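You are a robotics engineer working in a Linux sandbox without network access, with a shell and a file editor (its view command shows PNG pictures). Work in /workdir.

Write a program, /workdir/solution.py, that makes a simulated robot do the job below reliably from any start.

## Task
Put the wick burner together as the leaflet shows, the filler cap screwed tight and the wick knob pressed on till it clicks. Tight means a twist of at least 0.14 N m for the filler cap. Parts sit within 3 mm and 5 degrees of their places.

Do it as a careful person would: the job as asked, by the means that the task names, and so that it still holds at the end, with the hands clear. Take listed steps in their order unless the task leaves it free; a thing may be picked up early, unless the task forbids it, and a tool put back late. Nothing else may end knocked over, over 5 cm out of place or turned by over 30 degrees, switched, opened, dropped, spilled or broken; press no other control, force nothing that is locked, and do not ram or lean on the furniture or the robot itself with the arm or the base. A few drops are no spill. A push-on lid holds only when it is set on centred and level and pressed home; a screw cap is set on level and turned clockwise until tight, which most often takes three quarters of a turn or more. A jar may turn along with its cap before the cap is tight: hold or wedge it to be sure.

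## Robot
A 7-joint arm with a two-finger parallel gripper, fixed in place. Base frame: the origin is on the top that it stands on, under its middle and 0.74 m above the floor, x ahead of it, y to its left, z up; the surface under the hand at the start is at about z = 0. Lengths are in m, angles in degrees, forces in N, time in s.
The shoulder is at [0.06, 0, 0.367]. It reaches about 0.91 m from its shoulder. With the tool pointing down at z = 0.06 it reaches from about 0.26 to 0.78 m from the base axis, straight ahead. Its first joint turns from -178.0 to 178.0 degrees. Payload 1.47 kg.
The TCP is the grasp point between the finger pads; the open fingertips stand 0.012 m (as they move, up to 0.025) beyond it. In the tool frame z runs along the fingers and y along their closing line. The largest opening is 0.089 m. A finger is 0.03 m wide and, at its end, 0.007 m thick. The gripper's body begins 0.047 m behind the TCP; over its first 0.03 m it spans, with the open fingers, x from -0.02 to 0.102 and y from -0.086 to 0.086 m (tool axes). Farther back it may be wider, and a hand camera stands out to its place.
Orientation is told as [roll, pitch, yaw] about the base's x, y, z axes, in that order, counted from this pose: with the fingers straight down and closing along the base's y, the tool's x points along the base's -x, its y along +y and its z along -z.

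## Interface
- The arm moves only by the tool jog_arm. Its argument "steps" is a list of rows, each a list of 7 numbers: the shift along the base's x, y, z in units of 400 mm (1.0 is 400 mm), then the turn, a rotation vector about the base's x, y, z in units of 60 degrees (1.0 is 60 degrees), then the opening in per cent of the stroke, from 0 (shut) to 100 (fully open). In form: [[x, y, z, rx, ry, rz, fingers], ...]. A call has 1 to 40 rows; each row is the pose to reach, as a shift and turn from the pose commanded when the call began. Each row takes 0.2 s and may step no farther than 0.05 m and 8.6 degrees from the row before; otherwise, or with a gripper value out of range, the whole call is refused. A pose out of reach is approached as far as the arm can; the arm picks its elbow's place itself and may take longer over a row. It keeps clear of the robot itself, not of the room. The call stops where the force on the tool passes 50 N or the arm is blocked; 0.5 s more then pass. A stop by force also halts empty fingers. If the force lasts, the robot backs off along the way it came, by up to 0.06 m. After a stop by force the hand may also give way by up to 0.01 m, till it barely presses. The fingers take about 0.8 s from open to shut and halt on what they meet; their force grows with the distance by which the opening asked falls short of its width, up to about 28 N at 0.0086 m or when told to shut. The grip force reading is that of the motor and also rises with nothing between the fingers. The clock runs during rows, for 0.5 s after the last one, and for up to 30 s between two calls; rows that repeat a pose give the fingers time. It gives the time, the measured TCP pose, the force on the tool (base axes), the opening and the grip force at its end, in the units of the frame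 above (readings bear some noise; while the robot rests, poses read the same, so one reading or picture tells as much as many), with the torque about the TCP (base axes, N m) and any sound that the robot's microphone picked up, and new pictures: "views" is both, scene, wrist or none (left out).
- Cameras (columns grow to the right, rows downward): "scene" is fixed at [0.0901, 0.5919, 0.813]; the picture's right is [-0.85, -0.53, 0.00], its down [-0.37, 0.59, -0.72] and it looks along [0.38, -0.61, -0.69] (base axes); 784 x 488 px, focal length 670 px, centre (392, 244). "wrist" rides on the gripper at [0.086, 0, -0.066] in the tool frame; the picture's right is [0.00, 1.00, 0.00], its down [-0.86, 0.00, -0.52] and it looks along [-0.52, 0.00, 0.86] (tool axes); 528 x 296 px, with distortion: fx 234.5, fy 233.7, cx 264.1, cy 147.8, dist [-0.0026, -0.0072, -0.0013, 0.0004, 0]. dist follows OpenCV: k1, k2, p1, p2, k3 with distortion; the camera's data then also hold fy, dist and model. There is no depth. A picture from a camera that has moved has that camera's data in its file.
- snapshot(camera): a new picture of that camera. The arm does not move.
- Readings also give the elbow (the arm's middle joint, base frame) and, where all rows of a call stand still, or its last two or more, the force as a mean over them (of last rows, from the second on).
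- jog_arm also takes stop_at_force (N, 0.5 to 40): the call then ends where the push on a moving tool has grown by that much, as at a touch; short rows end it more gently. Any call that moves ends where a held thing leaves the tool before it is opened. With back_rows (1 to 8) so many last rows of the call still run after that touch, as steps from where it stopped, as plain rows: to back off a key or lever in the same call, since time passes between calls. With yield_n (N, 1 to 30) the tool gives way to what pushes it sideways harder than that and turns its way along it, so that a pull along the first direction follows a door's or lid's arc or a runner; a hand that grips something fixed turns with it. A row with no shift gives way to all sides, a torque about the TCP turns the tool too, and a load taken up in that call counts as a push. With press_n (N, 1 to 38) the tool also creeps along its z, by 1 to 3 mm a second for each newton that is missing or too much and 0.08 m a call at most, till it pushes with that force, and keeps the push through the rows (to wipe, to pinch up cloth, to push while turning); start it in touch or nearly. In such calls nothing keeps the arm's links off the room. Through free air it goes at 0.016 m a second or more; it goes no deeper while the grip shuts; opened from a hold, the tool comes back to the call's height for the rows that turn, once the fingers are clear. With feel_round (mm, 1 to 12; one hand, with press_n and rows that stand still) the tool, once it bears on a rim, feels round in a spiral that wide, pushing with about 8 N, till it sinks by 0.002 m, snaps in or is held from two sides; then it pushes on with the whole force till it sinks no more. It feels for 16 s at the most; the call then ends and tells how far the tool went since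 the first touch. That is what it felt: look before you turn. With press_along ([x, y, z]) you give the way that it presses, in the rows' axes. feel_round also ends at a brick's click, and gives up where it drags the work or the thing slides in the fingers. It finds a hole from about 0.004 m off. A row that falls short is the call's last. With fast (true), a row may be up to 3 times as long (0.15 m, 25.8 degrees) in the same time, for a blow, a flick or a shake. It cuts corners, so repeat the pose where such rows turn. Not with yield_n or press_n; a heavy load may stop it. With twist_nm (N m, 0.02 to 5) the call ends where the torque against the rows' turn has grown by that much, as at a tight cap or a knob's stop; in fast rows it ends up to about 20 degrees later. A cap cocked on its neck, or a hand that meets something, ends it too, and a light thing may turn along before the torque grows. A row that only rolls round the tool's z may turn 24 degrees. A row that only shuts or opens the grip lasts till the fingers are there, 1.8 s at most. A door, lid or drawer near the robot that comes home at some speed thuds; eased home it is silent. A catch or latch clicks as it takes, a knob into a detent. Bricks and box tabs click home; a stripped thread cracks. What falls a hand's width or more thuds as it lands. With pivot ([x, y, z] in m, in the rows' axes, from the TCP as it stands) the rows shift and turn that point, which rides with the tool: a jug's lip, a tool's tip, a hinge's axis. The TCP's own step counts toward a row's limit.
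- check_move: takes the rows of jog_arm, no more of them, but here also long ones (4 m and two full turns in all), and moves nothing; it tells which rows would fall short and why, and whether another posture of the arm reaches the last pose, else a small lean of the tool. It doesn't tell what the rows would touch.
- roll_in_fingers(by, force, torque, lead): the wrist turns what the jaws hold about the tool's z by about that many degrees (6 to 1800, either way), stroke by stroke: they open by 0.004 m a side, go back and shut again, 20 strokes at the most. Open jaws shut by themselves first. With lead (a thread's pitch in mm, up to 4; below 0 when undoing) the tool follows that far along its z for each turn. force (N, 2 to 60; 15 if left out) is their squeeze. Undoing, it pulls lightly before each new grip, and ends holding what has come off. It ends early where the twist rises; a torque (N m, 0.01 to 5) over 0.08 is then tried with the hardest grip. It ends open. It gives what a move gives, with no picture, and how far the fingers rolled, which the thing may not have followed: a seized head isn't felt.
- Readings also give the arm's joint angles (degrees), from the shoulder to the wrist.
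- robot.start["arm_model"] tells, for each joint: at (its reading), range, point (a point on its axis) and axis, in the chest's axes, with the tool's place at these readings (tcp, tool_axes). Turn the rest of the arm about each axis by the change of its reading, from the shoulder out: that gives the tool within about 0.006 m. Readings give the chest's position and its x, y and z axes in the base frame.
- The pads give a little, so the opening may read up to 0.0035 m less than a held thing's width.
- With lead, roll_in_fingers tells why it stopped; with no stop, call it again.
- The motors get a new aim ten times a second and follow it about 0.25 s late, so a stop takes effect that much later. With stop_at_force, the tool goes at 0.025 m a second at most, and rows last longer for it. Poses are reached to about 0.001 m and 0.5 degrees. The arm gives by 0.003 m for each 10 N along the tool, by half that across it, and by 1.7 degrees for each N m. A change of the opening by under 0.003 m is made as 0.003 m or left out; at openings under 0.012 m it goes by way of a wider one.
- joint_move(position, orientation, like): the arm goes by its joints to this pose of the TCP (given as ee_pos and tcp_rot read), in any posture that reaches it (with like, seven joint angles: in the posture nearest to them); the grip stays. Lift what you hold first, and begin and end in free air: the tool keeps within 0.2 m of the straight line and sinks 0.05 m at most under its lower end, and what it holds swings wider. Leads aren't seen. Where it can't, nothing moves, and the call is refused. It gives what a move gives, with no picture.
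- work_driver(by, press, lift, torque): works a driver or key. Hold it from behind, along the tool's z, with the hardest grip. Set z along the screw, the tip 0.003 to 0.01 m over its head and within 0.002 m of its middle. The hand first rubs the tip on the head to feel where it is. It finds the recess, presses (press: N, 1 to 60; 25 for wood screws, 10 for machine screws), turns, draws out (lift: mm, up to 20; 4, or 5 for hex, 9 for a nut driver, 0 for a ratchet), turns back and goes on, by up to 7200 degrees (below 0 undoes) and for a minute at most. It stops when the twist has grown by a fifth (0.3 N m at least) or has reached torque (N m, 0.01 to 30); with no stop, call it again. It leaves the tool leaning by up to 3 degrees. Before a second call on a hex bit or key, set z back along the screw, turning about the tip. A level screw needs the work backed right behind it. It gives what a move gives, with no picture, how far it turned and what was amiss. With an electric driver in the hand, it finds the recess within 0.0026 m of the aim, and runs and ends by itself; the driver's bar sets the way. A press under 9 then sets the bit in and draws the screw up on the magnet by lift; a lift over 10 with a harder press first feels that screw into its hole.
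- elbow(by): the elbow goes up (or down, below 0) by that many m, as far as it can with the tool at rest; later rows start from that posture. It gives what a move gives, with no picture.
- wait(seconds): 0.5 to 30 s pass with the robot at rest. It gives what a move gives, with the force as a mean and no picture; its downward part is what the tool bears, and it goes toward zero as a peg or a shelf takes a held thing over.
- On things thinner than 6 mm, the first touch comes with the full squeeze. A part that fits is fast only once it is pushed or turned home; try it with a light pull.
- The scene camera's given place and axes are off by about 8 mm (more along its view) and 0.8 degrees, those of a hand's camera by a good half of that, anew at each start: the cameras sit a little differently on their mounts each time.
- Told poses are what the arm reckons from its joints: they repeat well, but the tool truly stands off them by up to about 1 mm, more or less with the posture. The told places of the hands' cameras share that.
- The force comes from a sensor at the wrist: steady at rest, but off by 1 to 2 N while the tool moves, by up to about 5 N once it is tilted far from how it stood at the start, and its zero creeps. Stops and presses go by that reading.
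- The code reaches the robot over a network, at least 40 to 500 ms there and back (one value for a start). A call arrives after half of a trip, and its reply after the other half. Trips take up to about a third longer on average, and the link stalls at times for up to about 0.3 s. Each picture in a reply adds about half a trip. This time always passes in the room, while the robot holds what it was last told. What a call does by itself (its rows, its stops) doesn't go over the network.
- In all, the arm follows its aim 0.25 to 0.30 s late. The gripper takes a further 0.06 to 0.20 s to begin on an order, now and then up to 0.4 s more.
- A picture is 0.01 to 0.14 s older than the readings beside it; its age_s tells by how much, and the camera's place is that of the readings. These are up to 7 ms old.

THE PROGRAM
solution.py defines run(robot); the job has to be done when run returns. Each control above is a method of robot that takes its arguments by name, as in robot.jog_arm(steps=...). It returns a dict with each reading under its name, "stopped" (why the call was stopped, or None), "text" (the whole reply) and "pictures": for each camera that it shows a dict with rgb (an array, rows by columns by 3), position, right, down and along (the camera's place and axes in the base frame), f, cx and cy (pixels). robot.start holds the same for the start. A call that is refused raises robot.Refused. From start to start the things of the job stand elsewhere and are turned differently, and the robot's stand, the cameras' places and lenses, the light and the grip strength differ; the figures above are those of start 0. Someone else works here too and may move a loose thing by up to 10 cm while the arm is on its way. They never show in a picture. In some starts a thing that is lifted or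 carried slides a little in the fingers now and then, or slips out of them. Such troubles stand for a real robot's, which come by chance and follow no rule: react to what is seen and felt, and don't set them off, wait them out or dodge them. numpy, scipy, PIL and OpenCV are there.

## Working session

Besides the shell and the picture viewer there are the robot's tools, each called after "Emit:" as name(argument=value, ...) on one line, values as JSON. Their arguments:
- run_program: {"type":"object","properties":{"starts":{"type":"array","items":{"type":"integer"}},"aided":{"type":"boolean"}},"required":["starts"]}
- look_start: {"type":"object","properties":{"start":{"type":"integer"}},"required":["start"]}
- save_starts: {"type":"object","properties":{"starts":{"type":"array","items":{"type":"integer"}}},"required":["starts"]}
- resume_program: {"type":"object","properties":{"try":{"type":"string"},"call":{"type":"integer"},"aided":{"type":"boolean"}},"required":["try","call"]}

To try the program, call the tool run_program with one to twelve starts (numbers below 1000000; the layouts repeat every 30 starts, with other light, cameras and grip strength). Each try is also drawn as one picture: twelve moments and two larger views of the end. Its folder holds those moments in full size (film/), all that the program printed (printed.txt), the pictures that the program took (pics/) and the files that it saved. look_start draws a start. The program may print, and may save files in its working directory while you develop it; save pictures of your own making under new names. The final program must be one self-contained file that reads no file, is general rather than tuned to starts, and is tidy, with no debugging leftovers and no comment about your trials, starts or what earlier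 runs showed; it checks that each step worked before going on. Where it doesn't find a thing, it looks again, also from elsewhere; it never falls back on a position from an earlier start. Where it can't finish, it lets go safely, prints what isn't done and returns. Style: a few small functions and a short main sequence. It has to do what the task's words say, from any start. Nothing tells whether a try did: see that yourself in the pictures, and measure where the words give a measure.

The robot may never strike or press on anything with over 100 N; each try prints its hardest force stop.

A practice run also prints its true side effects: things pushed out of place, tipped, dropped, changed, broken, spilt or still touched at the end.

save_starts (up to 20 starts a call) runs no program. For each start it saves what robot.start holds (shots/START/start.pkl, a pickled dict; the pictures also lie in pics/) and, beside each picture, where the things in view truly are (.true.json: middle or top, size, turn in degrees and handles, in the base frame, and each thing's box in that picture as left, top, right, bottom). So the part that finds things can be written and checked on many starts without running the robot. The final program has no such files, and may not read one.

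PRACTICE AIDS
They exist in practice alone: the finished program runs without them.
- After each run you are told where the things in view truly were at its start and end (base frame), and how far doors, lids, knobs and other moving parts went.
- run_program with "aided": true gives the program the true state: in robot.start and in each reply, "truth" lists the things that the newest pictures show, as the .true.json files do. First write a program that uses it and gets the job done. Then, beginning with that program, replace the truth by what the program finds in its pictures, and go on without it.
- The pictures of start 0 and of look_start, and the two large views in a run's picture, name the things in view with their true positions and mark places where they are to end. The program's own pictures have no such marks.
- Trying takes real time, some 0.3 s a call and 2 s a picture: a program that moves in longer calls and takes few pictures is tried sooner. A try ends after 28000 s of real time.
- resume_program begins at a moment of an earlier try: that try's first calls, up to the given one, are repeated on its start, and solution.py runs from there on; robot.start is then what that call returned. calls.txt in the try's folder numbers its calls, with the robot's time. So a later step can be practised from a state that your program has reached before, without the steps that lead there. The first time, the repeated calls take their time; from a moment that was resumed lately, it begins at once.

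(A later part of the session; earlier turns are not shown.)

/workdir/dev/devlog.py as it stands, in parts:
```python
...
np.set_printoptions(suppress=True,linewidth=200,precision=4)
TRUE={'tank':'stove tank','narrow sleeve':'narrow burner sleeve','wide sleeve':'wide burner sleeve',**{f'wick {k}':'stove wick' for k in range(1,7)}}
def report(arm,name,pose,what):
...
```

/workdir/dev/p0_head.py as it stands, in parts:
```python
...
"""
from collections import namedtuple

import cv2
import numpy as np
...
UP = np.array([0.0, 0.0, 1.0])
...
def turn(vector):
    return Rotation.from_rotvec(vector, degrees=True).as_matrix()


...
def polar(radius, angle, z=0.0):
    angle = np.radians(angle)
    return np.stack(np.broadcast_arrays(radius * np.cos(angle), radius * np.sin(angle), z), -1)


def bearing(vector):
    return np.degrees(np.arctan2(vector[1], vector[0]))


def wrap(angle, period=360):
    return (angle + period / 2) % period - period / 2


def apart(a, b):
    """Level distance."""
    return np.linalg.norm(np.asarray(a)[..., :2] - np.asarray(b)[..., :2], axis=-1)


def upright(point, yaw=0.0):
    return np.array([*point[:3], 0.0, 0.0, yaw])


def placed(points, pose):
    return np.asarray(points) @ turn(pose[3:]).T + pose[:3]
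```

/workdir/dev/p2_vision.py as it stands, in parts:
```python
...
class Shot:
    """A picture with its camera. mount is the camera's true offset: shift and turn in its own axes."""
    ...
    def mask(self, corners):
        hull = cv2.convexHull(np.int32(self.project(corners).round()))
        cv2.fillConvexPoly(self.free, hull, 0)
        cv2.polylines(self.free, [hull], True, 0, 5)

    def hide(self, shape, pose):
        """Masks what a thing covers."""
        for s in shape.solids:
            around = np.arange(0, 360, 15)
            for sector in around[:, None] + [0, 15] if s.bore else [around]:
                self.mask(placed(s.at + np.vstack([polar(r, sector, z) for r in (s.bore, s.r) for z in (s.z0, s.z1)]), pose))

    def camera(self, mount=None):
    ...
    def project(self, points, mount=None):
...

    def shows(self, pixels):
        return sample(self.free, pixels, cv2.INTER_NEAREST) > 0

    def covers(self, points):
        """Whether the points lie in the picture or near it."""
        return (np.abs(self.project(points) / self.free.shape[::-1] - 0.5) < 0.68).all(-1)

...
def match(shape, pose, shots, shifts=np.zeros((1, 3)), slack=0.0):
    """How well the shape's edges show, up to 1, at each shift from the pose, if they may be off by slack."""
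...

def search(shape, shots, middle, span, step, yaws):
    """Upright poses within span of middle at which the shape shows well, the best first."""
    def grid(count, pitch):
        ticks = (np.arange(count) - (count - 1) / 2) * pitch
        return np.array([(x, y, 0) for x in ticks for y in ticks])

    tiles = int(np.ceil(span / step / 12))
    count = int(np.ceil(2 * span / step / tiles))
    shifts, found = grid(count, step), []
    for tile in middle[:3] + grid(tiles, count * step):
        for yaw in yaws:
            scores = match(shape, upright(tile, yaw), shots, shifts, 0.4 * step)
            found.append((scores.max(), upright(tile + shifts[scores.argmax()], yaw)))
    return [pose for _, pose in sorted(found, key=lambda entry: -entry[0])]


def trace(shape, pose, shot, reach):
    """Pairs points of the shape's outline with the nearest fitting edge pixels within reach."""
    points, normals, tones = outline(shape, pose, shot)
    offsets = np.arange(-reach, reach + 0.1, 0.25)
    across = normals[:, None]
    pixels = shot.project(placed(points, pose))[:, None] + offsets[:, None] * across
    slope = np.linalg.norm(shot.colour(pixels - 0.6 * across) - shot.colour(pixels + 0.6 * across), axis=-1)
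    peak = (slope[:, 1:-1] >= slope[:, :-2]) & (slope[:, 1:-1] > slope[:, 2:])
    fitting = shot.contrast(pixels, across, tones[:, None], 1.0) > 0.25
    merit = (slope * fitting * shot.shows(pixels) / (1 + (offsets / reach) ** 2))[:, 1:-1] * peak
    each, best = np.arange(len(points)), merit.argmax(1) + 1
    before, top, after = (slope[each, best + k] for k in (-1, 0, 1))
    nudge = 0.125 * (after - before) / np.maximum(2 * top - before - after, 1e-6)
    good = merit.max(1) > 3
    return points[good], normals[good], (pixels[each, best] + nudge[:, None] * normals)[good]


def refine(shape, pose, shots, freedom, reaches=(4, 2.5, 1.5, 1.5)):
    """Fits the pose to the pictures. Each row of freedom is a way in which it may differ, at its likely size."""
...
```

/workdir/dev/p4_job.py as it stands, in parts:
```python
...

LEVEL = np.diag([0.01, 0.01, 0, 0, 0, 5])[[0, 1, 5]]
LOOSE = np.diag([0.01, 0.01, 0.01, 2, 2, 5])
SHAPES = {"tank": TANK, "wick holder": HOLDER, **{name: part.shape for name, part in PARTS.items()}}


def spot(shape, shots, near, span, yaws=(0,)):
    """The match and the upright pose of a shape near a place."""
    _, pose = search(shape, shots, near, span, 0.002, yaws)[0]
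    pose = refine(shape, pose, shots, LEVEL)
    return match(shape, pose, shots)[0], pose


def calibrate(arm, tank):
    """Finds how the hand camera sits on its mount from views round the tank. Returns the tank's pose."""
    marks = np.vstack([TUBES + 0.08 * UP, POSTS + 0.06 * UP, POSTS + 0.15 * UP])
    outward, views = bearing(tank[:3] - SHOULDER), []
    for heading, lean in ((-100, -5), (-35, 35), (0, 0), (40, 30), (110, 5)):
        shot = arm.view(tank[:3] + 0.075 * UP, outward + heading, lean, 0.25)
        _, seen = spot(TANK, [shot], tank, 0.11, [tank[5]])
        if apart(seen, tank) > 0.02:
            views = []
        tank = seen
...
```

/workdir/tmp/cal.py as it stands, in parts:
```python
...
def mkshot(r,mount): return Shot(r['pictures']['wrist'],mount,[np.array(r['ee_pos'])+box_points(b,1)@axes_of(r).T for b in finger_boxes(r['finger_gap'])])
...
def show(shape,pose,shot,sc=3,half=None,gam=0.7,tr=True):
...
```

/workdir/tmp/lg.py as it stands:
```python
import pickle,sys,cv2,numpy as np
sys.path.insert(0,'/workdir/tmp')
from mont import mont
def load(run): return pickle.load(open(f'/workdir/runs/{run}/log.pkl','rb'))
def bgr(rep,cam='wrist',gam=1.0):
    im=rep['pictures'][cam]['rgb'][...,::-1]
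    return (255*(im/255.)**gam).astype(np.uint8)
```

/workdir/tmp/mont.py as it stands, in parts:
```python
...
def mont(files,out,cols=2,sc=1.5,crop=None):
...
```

View /workdir/tmp/a.png

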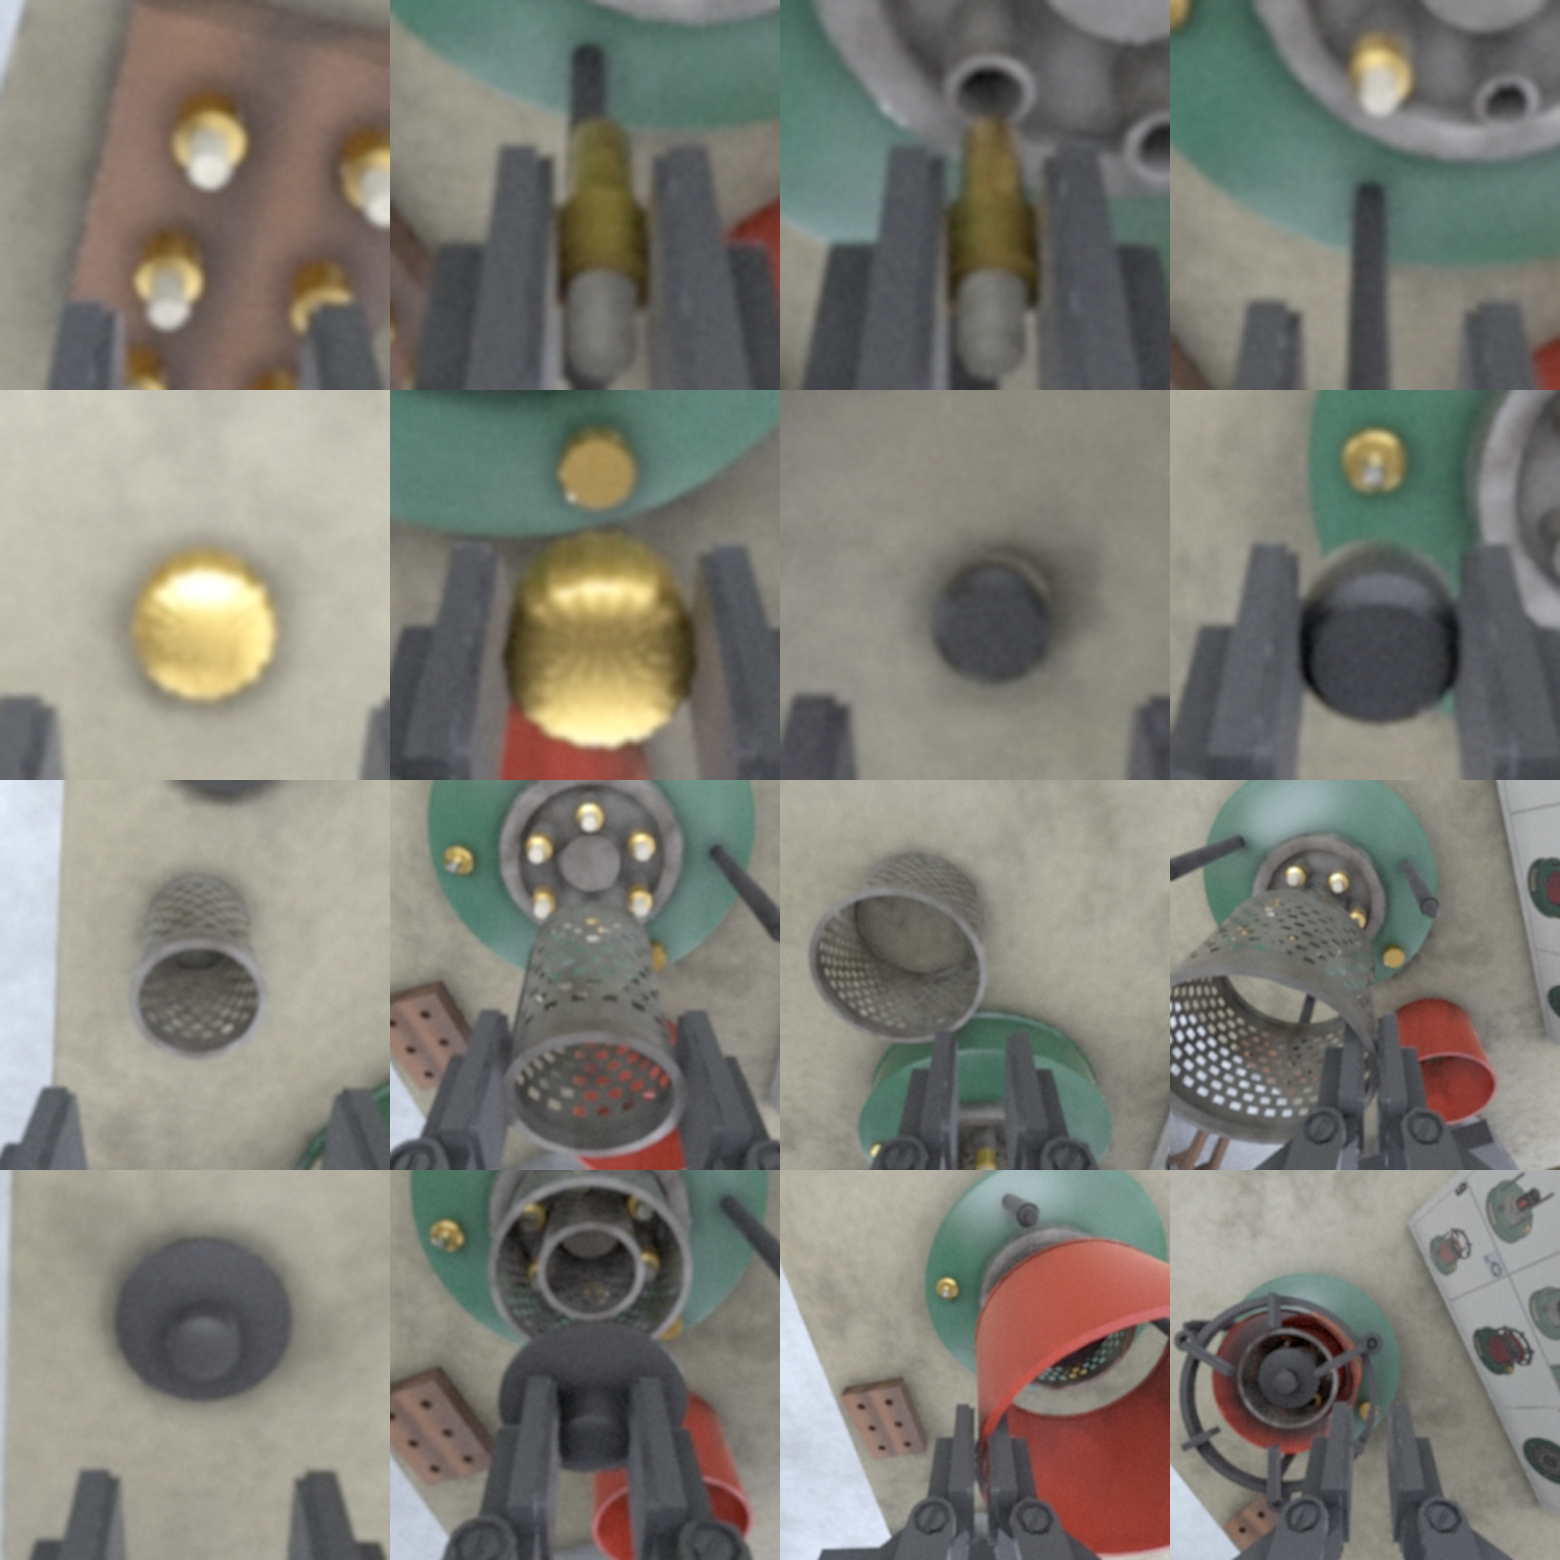

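```bash
cd /workdir && cat > dev/p1_shapes.py <<'E'
# ---------------------------------------------------------------- the things' shapes

# A solid is an upright cylinder or tube. An edge gives, for a place of the eye, points on it with their directions
# along it and outward, and the tone of which its inner side has more. A shape is searched for in steps of pitch and,
# over the period in which it repeats itself, of swing.
Solid = namedtuple("Solid", "r z0 z1 at bore", defaults=(np.zeros(3), 0.0))
Shape = namedtuple("Shape", "solids edges pitch period swing", defaults=(0.004, 1, 1))
LIGHT = np.ones(3) / 3
DARK = -LIGHT
BRASS = np.array([0.5, 0.3, -0.8])
STEEL = LIGHT / 2 - BRASS
RED = np.array([1.0, -1.0, 0.0])
GREEN = -RED


def rim(r, z, tone, half=0, at=np.zeros(3)):
    """A level circle; half keeps the part that faces the eye (1) or faces away (-1)."""
    outward = polar(1, np.linspace(0, 360, int(16 + 800 * r), endpoint=False))
    points = at + r * outward + z * UP
    along, tones = np.cross(UP, outward), np.tile(tone, (len(points), 1))

    def edge(eye):
        keep = half * ((eye - points) * outward).sum(1) >= 0
        return points[keep], along[keep], outward[keep], tones[keep]
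    return edge


def line(start, end, outward, tone):
    count = int(3 + 150 * np.linalg.norm(end - start))
    along = (end - start) / np.linalg.norm(end - start)
    return np.linspace(start, end, count), *(np.tile(v, (count, 1)) for v in (along, outward, tone))


def border(length, width, z, tone):
    """The four edges of a level rectangle."""
    corners = np.array([(1, 1, 2), (-1, 1, 2), (-1, -1, 2), (1, -1, 2)]) * [length, width, z] / 2
    lines = [line(corners[k - 1], corners[k], polar(1, 90 * k), tone) for k in range(4)]
    parts = [np.concatenate(part) for part in zip(*lines)]
    return lambda eye: parts


def flanks(r, z0, z1, tone, at=np.zeros(3)):
    """The two lines that bound an upright cylinder."""
    def edge(eye):
        spread = np.degrees(np.arccos(r / max(r, apart(eye, at))))
        sides = polar(1, bearing(eye - at) + np.array([-spread, spread]))
        lines = [line(at + r * side + z0 * UP, at + r * side + z1 * UP, side, tone) for side in sides]
        return [np.concatenate(part)[:None if spread else 0] for part in zip(*lines)]
    return edge


def blade(angle, r0, r1, z0, z1, thickness):
    """The two long edges of a dark, upright plate that runs along a radius."""
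    sides = polar(1, angle + np.array([-90, 90]))
    lines = [[line(*(polar(np.array([r0, r1]), angle, z) + side * thickness / 2), side, DARK) for z in (z1, z0)]
             for side in sides]

    def edge(eye):
        seen = [pair[int(eye @ side > thickness / 2)] for side, pair in zip(sides, lines)]
        return [np.concatenate(part) for part in zip(*seen)]
    return edge


def moved(edge, pose):
    axes = turn(pose[3:])

    def moved_edge(eye):
        points, along, outward, tones = edge((eye - pose[:3]) @ axes)
        return points @ axes.T + pose[:3], along @ axes.T, outward @ axes.T, tones
    return moved_edge


def solids_at(shape, pose):
    return [s._replace(at=placed(s.at, pose) * [1, 1, 0], z0=s.z0 + pose[2], z1=s.z1 + pose[2]) for s in shape.solids]


E
cat > dev/p1b_parts.py <<'E'
def sleeve(r, bore, height):
    return Shape([Solid(r, 0, height, bore=bore)],
                 [rim(r, height, STEEL), rim(bore, height, -STEEL), flanks(r, 0.01, height - 0.005, DARK)], 0.003)


TUBES, POSTS = polar(0.033, np.arange(30, 360, 60)), polar(0.082, np.arange(60, 360, 120))
NECK, SPINDLE = polar(0.086, 120), polar(0.086, 0)
DRUM = Shape([Solid(0.1046, 0, 0.0492)],
             [rim(0.1056, 0.0492, GREEN, -1), rim(0.1056, 0, GREEN, 1), flanks(0.1056, 0.005, 0.045, GREEN),
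              rim(0.0564, 0.06, RED)], 0.012)
TANK = Shape(
    [*DRUM.solids, Solid(0.056, 0, 0.0655, bore=0.0464), Solid(0.0182, 0, 0.068),
     Solid(0.0097, 0, 0.0643, NECK), Solid(0.003, 0, 0.07, SPINDLE),
     *(Solid(0.008, 0, 0.08, at) for at in TUBES), *(Solid(0.005, 0, 0.172, at) for at in POSTS)],
    [rim(0.1056, 0.0492, GREEN, -1), rim(0.0564, 0.0655, RED, -1), rim(0.0464, 0.0655, DARK, -1),
     rim(0.0182, 0.068, LIGHT), rim(0.0097, 0.0643, BRASS, -1, NECK), rim(0.0091, 0.0562, BRASS, 0, SPINDLE),
     *(rim(r, 0.08, tone, 0, at) for at in TUBES for r, tone in ((0.008, LIGHT), (0.005, DARK))),
     *(flanks(0.0049, 0.06, 0.155, DARK, at) for at in POSTS)], 0.005, 360, 360)

HOLES = np.array([(x, y, 0.004) for y in (-0.018, 0.018) for x in (-0.036, 0, 0.036)])
HOLDER = Shape([Solid(0.027, 0, 0.021, at * [1, 1, 0]) for at in HOLES],
               [border(0.112, 0.076, 0.022, RED)], 0.008, 180, 15)

SLOPE = np.array([0.0295, 0, 0.1325, 0, 63.2, 0])
DRAWINGS = [(-0.069, -0.157, 0.023), (0.023, -0.155, 0.025), (0.02, -0.053, 0.025), (0.015, 0.146, 0.027),
            (0.106, -0.154, 0.024), (0.1, -0.026, 0.034), (0.099, 0.126, 0.035)]
LEAFLET = Shape(
    [Solid(0.03, 0, z, np.array([0.064 - z / 2, y, 0]))
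     for y in np.linspace(-0.18, 0.18, 10) for z in np.linspace(0.04, 0.26, 6)],
    [moved(edge, SLOPE) for edge in [border(0.297, 0.42, 0, STEEL)]
     + [rim(r, 0, DARK, 0, np.array([x, y, 0])) for x, y, r in DRAWINGS]], 0.02, 360, 15)

WICK = Shape([Solid(0.0068, 0.018, 0.0316), Solid(0.0039, 0.03, 0.042)],
             [rim(0.0068, 0.0316, BRASS, -1), flanks(0.0068, 0.02, 0.0306, BRASS), rim(0.0068, 0.018, BRASS, 1),
              rim(0.0039, 0.0415, LIGHT, -1), flanks(0.0039, 0.034, 0.041, LIGHT)], 0.002)
CAP = Shape([Solid(0.0146, 0, 0.017)],
            [rim(0.0146, 0.017, BRASS, -1), rim(0.0146, 0.001, BRASS, 1), flanks(0.0146, 0.002, 0.015, BRASS)])
KNOB = Shape([Solid(0.0128, 0, 0.018), Solid(0.011, 0, 0.021)],
             [rim(0.0128, 0.0185, DARK, -1), rim(0.0128, 0.0185, DARK, 1), flanks(0.0128, 0.008, 0.017, DARK)])
SPREADER = Shape([Solid(0.0271, 0.0052, 0.0088), Solid(0.0105, 0.01, 0.024)],
                 [rim(0.0271, 0.0088, DARK, -1), rim(0.0271, 0.0052, DARK, 1)])
SHIELD = Shape([Solid(0.0619, 0, 0.098, bore=0.0586)],
               [rim(0.0619, 0.098, RED, -1), flanks(0.0613, 0.005, 0.093, RED), rim(0.0619, 0, RED, 1)], 0.008)
SUPPORT = Shape(
    [Solid(0.0762, 0, 0.0112, bore=0.0698), *(Solid(0.0086, 0, 0.012, at) for at in POSTS)],
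    [rim(0.0762, 0.0112, DARK, -1), rim(0.0762, 0, DARK, 1), rim(0.0698, 0.0112, LIGHT, 1), rim(0.0698, 0, LIGHT, -1),
     *(blade(a, 0.041 if a % 120 else 0.054, 0.066, 0.0147, 0.0253, 0.0055) for a in range(0, 360, 60)),
     *(rim(0.0086, 0.012, DARK, -1, at) for at in POSTS)], 0.005, 120, 120)

# A part is gripped with the fingertips at height tip, across its middle or at its wall, which has that radius, in
# any of the directions that are step apart. Its foot meets the tank at height entry and goes on down to its seat.
Part = namedtuple("Part", "shape tip width wall seat entry step", defaults=[10])
PARTS = {
    **{f"wick {k + 1}": Part(WICK, 0.020, 0.014, 0, at + 0.06 * UP, 0.08) for k, at in enumerate(TUBES)},
    "filler cap": Part(CAP, 0.003, 0.030, 0, NECK + 0.059 * UP, 0.0643),
    "wick knob": Part(KNOB, 0.004, 0.026, 0, SPINDLE + 0.059 * UP, 0.07),
    "narrow sleeve": Part(sleeve(0.0241, 0.0208, 0.072), 0.052, 0.048, 0, 0.058 * UP, 0.094),
    "wide sleeve": Part(sleeve(0.0446, 0.0413, 0.0776), 0.061, 0.006, 0.0416, 0.058 * UP, 0.094),
    "flame spreader": Part(SPREADER, 0.015, 0.021, 0, 0.123 * UP, 0.13),
    "wind shield": Part(SHIELD, 0.081, 0.005, 0.0593, 0.052 * UP, 0.0655),
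    "pan support": Part(SUPPORT, 0.004, 0.026, 0.0627, 0.16 * UP, 0.172, 120),
}


E
python - <<'E'
s=open('/workdir/dev/p2_vision.py').read()
s=s.replace('''    def hide(self, shape, pose):
        """Masks what a thing covers."""
        for s in shape.solids:
            around = np.arange(0, 360, 15)
            for sector in around[:, None] + [0, 15] if s.bore else [around]:
                self.mask(placed(s.at + np.vstack([polar(r, sector, z) for r in (s.bore, s.r) for z in (s.z0, s.z1)]), pose))
''','''    def without(self, things):
        """A copy in which what the things (shape and pose) cover is masked."""
        shot, around = copy(self), np.arange(0, 360, 15)
        shot.free = self.free.copy()
        for shape, pose in things:
            for s in shape.solids:
                for sector in around[:, None] + [0, 15] if s.bore else [around]:
                    corners = np.vstack([polar(r, sector, z) for r in (s.bore, s.r) for z in (s.z0, s.z1)])
                    shot.mask(placed(s.at + corners, pose))
        return shot
''')
s=s.replace('''    def shows(self''','''    def hue(self, pixels):
        colour = np.log(self.colour(pixels) + 8)
        return colour - colour.mean(-1, keepdims=True)

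    def shows(self''')
a=s.index('def search('); b=s.index('def trace(')
s=s[:a]+'''def search(shape, shots, middle, span, step, yaws, merit=lambda places: 1):
    """Upright poses within span of middle at which the shape shows well, the best first. merit weighs places."""
    def grid(count, pitch):
        ticks = (np.arange(count) - (count - 1) / 2) * pitch
        return np.array([(x, y, 0) for x in ticks for y in ticks])

    tiles = int(np.ceil(span / min(15 * step, 0.1)))
    count = int(np.ceil(2 * span / step / tiles))
    shifts, found = grid(count, step), []
    for tile in middle[:3] + grid(tiles, count * step):
        weights = merit(tile + shifts)
        for yaw in yaws if np.max(weights) > 0.3 else ():
            scores = weights * match(shape, upright(tile, yaw), shots, shifts, 0.4 * step)
            found.append((scores.max(), upright(tile + shifts[scores.argmax()], yaw)))
    return [pose for _, pose in sorted(found, key=lambda entry: -entry[0])]


'''+s[b:]
s+='''LEVEL = np.diag([0.01, 0.01, 0, 0, 0, 5])[[0, 1, 5]]
LOOSE = np.diag([0.01, 0.01, 0.01, 2, 2, 5])


def spot(shape, shots, near, span, swing=0):
    """The match and the upright pose of a shape whose pose is nearly known."""
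    yaws = near[5] + 4 * np.arange(-int(swing / 4), int(swing / 4) + 1)
    pose = refine(shape, search(shape, shots, near, span, 0.002, yaws)[0], shots, LEVEL)
    return match(shape, pose, shots)[0], pose


def find(shape, shots, near, span, merit=lambda places: 1, swing=180):
    """The match and the upright pose of a shape within span of a place and within swing of its turn."""
    yaws = [near[5] + yaw for yaw in range(0, shape.period, shape.swing) if abs(wrap(yaw, shape.period)) <= swing]
    found = [spot(shape, shots, pose, shape.pitch, min(swing, 0.6 * shape.swing))
             for pose in search(shape, shots, near, span, shape.pitch, yaws, merit)[:4]]
    return max([(score * np.max(merit(pose[None, :3])), pose) for score, pose in found],
               key=lambda entry: entry[0], default=(0, near))


'''
open('/workdir/dev/p2_vision.py','w').write(s)
s=open('/workdir/dev/p0_head.py').read()
s=s.replace("from collections import namedtuple\n","from collections import namedtuple\nfrom copy import copy\n")
open('/workdir/dev/p0_head.py','w').write(s)
E
cat > tmp/c4.py <<'E'
__name__='x'; exec(open('/workdir/tmp/cal.py').read()); exec(open('/workdir/dev/devlog.py').read())
import time,sys
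SHAPES = {"tank": TANK, "wick holder": HOLDER,'leaflet':LEAFLET, **{name: part.shape for name, part in PARTS.items()}}
def bare(shots,table,places,radius):
    total,weight=0,2
    for shot in shots:
        px=shot.project(places[:,None]+polar(radius,np.arange(0,360,20))); shown=shot.shows(px)
        total+=(shown*(np.linalg.norm(shot.hue(px)-table,axis=-1)<0.08)).sum(1); weight+=shown.sum(1)
    return total/weight
ORDER=['wind shield','leaflet','pan support','wick holder','wide sleeve','narrow sleeve','flame spreader','filler cap','wick knob']
for st in map(int,sys.argv[1:]):
    L=load(f'018_start{st}'); mount=[r for t,r in L if t=='mount'][0]; rs=[r for t,r in L if t in('survey',)]
    T={t['name']:t for _,r in L if isinstance(r,dict) for t in r.get('truth') or []}
    shots=[mkshot(r,mount) for r in rs]
    t=T['stove tank']; t0=time.time(); sc,tank=find(TANK,[mkshot([r for t,r in L if t=='tank'][-1],np.zeros(6))],upright([t['centre'][0]+0.05,t['centre'][1]-0.03,0]),0.12)
    out=['tank %.2f y%.0f %.0fs'%(sc,wrap(tank[5]-t['yaw']+90),time.time()-t0)]
    tank=refine(TANK,upright([*t['centre'][:2],0],t['yaw']-90),shots,LEVEL)
    shots=[s.without([(TANK,tank)]) for s in shots]
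    ring=tank[:3]+polar(0.16,np.arange(0,360,3))[None]; table=np.median(np.vstack([s.hue(s.project(ring))[s.shows(s.project(ring))] for s in shots]),0)
    for n in ORDER:
        sh=SHAPES[n]; R=max(apart(s.at,np.zeros(3))+s.r for s in sh.solids)+0.012
        merit=(lambda p:bare(shots,table,p,R)) if n!='leaflet' else (lambda p:apart(p,tank)>0.15)
        t0=time.time(); sc,p=find(sh,shots,tank,0.55,merit); dt=time.time()-t0
        shots=[s.without([(sh,p)]) for s in shots]
        other,q=find(sh,shots,tank,0.55,merit)
        t=T.get(TRUE.get(n,n))
        out.append('%s %.2f/%.2f %s %.0fs'%(n.split()[-1][:4] if 'sleeve' not in n else n[:4],sc,other,((p[:2]-t['centre'][:2])*1e3).round().astype(int) if t else '?',dt)+(' y%.0f'%wrap(p[5]-t['yaw'],sh.period) if sh.period>1 and t else ''))
    print(st,' | '.join(out),flush=True)
E
export OMP_NUM_THREADS=1; (timeout 570 python tmp/c4.py 31 36 39 > tmp/o1 2>&1 &  timeout 570 python tmp/c4.py 42 48 54 > tmp/o2 2>&1; wait); cat tmp/o1 tmp/o2
```

```text
31 tank 0.29 y-0 6s | shie 0.56/0.15 [1 1] 1s | leaf 0.55/0.64 [ 1 -2] 179s y-90 | supp 0.61/0.30 [4 7] 7s y30 | hold 0.38/0.13 [1 0] 7s y0 | wide 0.45/0.14 [1 1] 6s | narr 0.28/0.23 [1 3] 5s | spre 0.82/0.58 [0 0] 2s | cap 0.77/0.22 [0 0] 2s | knob 0.65/0.61 [649 -52] 2s
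42 tank 0.60 y-0 6s | shie 0.50/0.22 [3 0] 1s | leaf 0.54/0.52 [-288  551] 183s y54 | supp 0.55/0.54 [7 0] 7s y29 | hold 0.41/0.23 [ 1 -2] 7s y-0 | wide 0.50/0.19 [ 0 -4] 7s | narr 0.43/0.20 [ 0 -3] 5s | spre 0.83/0.69 [ 0 -4] 2s | cap 0.64/0.23 [ 1 -3] 2s | knob 0.69/0.64 [ 177 -413] 2s
```

```bash
cd /workdir && cat > tmp/c8.py <<'E'
__name__='x'; exec(open('/workdir/tmp/cal.py').read())
ims=[]
for st,off in ((31,(649,-52)),(42,(177,-413))):
    L=load(f'018_start{st}'); mount=[r for t,r in L if t=='mount'][0]; rs=[r for t,r in L if t in('survey',)]
    T={t['name']:t for _,r in L if isinstance(r,dict) for t in r.get('truth') or []}
    c=np.r_[T['wick knob']['centre'][:2],0]
    for p in (c,c+np.r_[off,0]*1e-3):
        for r in rs:
            s=mkshot(r,mount); u=s.project(p[None])[0]
            if 0<u[0]<528 and 0<u[1]<296: 
                im=show(KNOB,upright(p),s,5,22,tr=False); cv2.putText(im,'%.2f'%match(KNOB,upright(p),[s])[0],(3,20),0,0.7,(0,255,255),2); ims.append(im)
    for n,sh in (('narrow burner sleeve',PARTS['narrow sleeve'].shape),):
        p=np.r_[T[n]['centre'][:2],0]
        for r in rs:
            s=mkshot(r,mount); u=s.project(p[None])[0]
            if 0<u[0]<528 and 0<u[1]<296: 
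                q=refine(sh,upright(p),[s],LEVEL); im=show(sh,q,s,3,36,tr=False); cv2.putText(im,'%.2f'%match(sh,q,[s])[0],(3,20),0,0.7,(0,255,255),2); ims.append(im)
mont(ims,'tmp/a.png',6,1)
E
python tmp/c8.py
```

```text
(no output)
```

View /workdir/tmp/a.png

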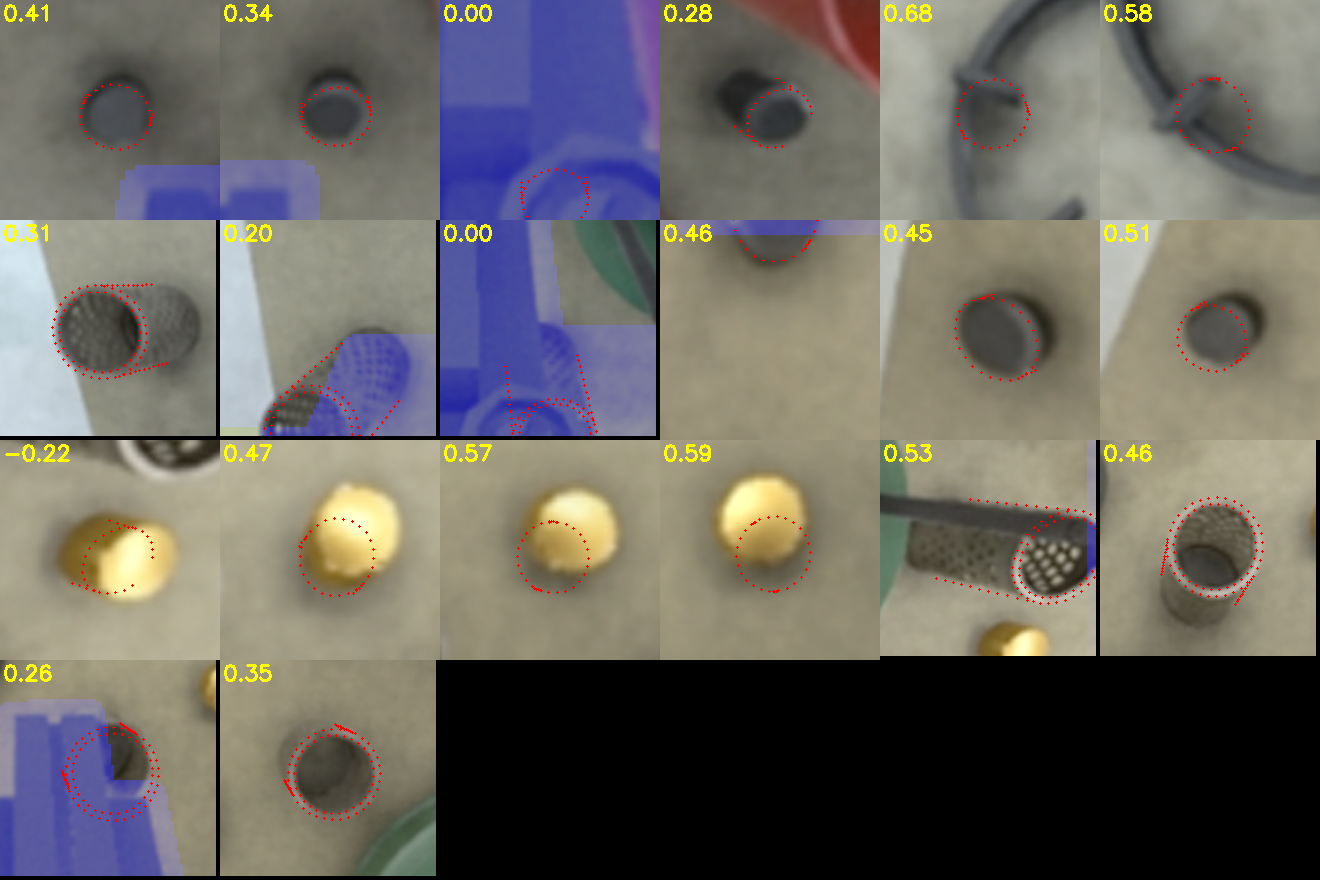

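```bash
cd /workdir && python - <<'E'
s=open('dev/p1_shapes.py').read()
s=s.replace("STEEL = LIGHT / 2 - BRASS\n","STEEL, IRON = LIGHT / 2 - BRASS, DARK / 4 - BRASS\n")
open('dev/p1_shapes.py','w').write(s)
s=open('dev/p1b_parts.py').read()
s=s.replace("[rim(0.0128, 0.0185, DARK, -1), rim(0.0128, 0.0185, DARK, 1), flanks(0.0128, 0.008, 0.017, DARK)]","[rim(0.0125, 0.0185, IRON, -1), rim(0.0128, 0.003, IRON, 1), flanks(0.0128, 0.008, 0.017, IRON)]")
s=s.replace("[rim(0.0271, 0.0088, DARK, -1), rim(0.0271, 0.0052, DARK, 1)]","[rim(0.0271, 0.0088, IRON, -1), rim(0.0271, 0.0052, IRON, 1)]")
s=s.replace("""[rim(r, height, STEEL), rim(bore, height, -STEEL), flanks(r, 0.01, height - 0.005, DARK)], 0.003)""","""[rim(r, height, STEEL), rim(bore, height, DARK - STEEL), flanks(r, 0.01, height - 0.005, DARK),
                  rim(r, 0, DARK, 1)], 0.003)""")
open('dev/p1b_parts.py','w').write(s)
E
cat > tmp/c3.py <<'E'
__name__='x'; exec(open('/workdir/tmp/cal.py').read())
import time,pickle,json,glob,sys
FACE=LEAFLET._replace(solids=[])
for st in range(int(sys.argv[1]),30,2):
    s=pickle.load(open(f'/workdir/shots/{st}/start.pkl','rb')); T={t['name']:t for f in glob.glob(f'/workdir/shots/{st}/pics/*.true.json') for t in json.load(open(f))['things']}
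    sh=Shot(s['pictures']['scene']); t0=time.time()
    s0,tank=find(DRUM,[sh],upright([0.35,0,0]),0.72); err=tank[:2]-T['stove tank']['centre'][:2]
    sh=sh.without([(DRUM,tank)])
    sc,p=find(FACE,[sh],tank,0.5); dt=time.time()-t0
    o,_=find(FACE,[sh],tank,0.5,lambda q:apart(q,p)>0.2)
    t=T.get('leaflet')
    print(st,'%.2f'%s0,'%.2f/%.2f'%(sc,o),(p[:2]-err-t['centre'][:2]).round(3) if t else '',round(wrap(p[5]-(t or T['stove tank'])['yaw']+90)),round(apart(p,tank),2),round(dt,1),flush=True)
E
export OMP_NUM_THREADS=1; (timeout 570 python tmp/c3.py 0 > tmp/o1 2>&1 &  timeout 570 python tmp/c3.py 1 > tmp/o2 2>&1; wait); paste tmp/o1 tmp/o2
```

```text
0 0.53 0.35/0.22  2 0.3 4.2	1 0.42 0.45/0.22  -2 0.32 4.2
2 0.47 0.33/0.14  -9 0.33 4.3	3 0.59 0.39/0.22  11 0.4 4.2
4 0.57 0.36/0.16  4 0.36 4.0	5 0.57 0.38/0.16 [0.004 0.   ] 1 0.33 4.5
6 0.53 0.27/0.15  4 0.28 3.9	7 0.54 0.30/0.13  -17 0.37 4.4
8 0.47 0.37/0.15 [0.003 0.005] -1 0.33 4.0	9 0.61 0.40/0.18  -1 0.31 4.4
10 0.51 0.35/0.20 [-0.002 -0.006] -1 0.33 4.1	11 0.63 0.43/0.21  -4 0.34 4.1
12 0.59 0.33/0.16 [-0.007 -0.001] 0 0.38 4.1	13 0.34 0.29/0.18 [-0.005 -0.015] 1 0.35 4.1
14 0.56 0.36/0.16  -5 0.28 4.4	15 0.56 0.39/0.16 [-0.002 -0.003] 0 0.36 4.4
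16 0.47 0.38/0.15 [-0.006 -0.008] 0 0.37 4.3	17 0.56 0.42/0.21 [ 0.001 -0.   ] 1 0.37 4.1
18 0.58 0.47/0.21  6 0.33 3.9	19 0.56 0.22/0.19  -13 0.35 4.2
20 0.64 0.31/0.19 [-0.001  0.001] -1 0.33 4.0	21 0.50 0.24/0.16 [ 0.005 -0.005] 2 0.31 4.0
22 0.49 0.37/0.15 [ 0.01  -0.011] 1 0.43 4.0	23 0.47 0.41/0.18  -2 0.34 4.0
24 0.52 0.33/0.16 [-0.001 -0.003] 0 0.33 3.8	25 0.63 0.47/0.18 [-0. -0.] 0 0.31 4.0
26 0.59 0.35/0.17 [-0.002 -0.003] -1 0.35 4.0	27 0.59 0.42/0.19 [-0.002 -0.005] 0 0.31 3.8
28 0.56 0.40/0.14  9 0.28 4.0	29 0.62 0.37/0.14  8 0.35 4.1
```

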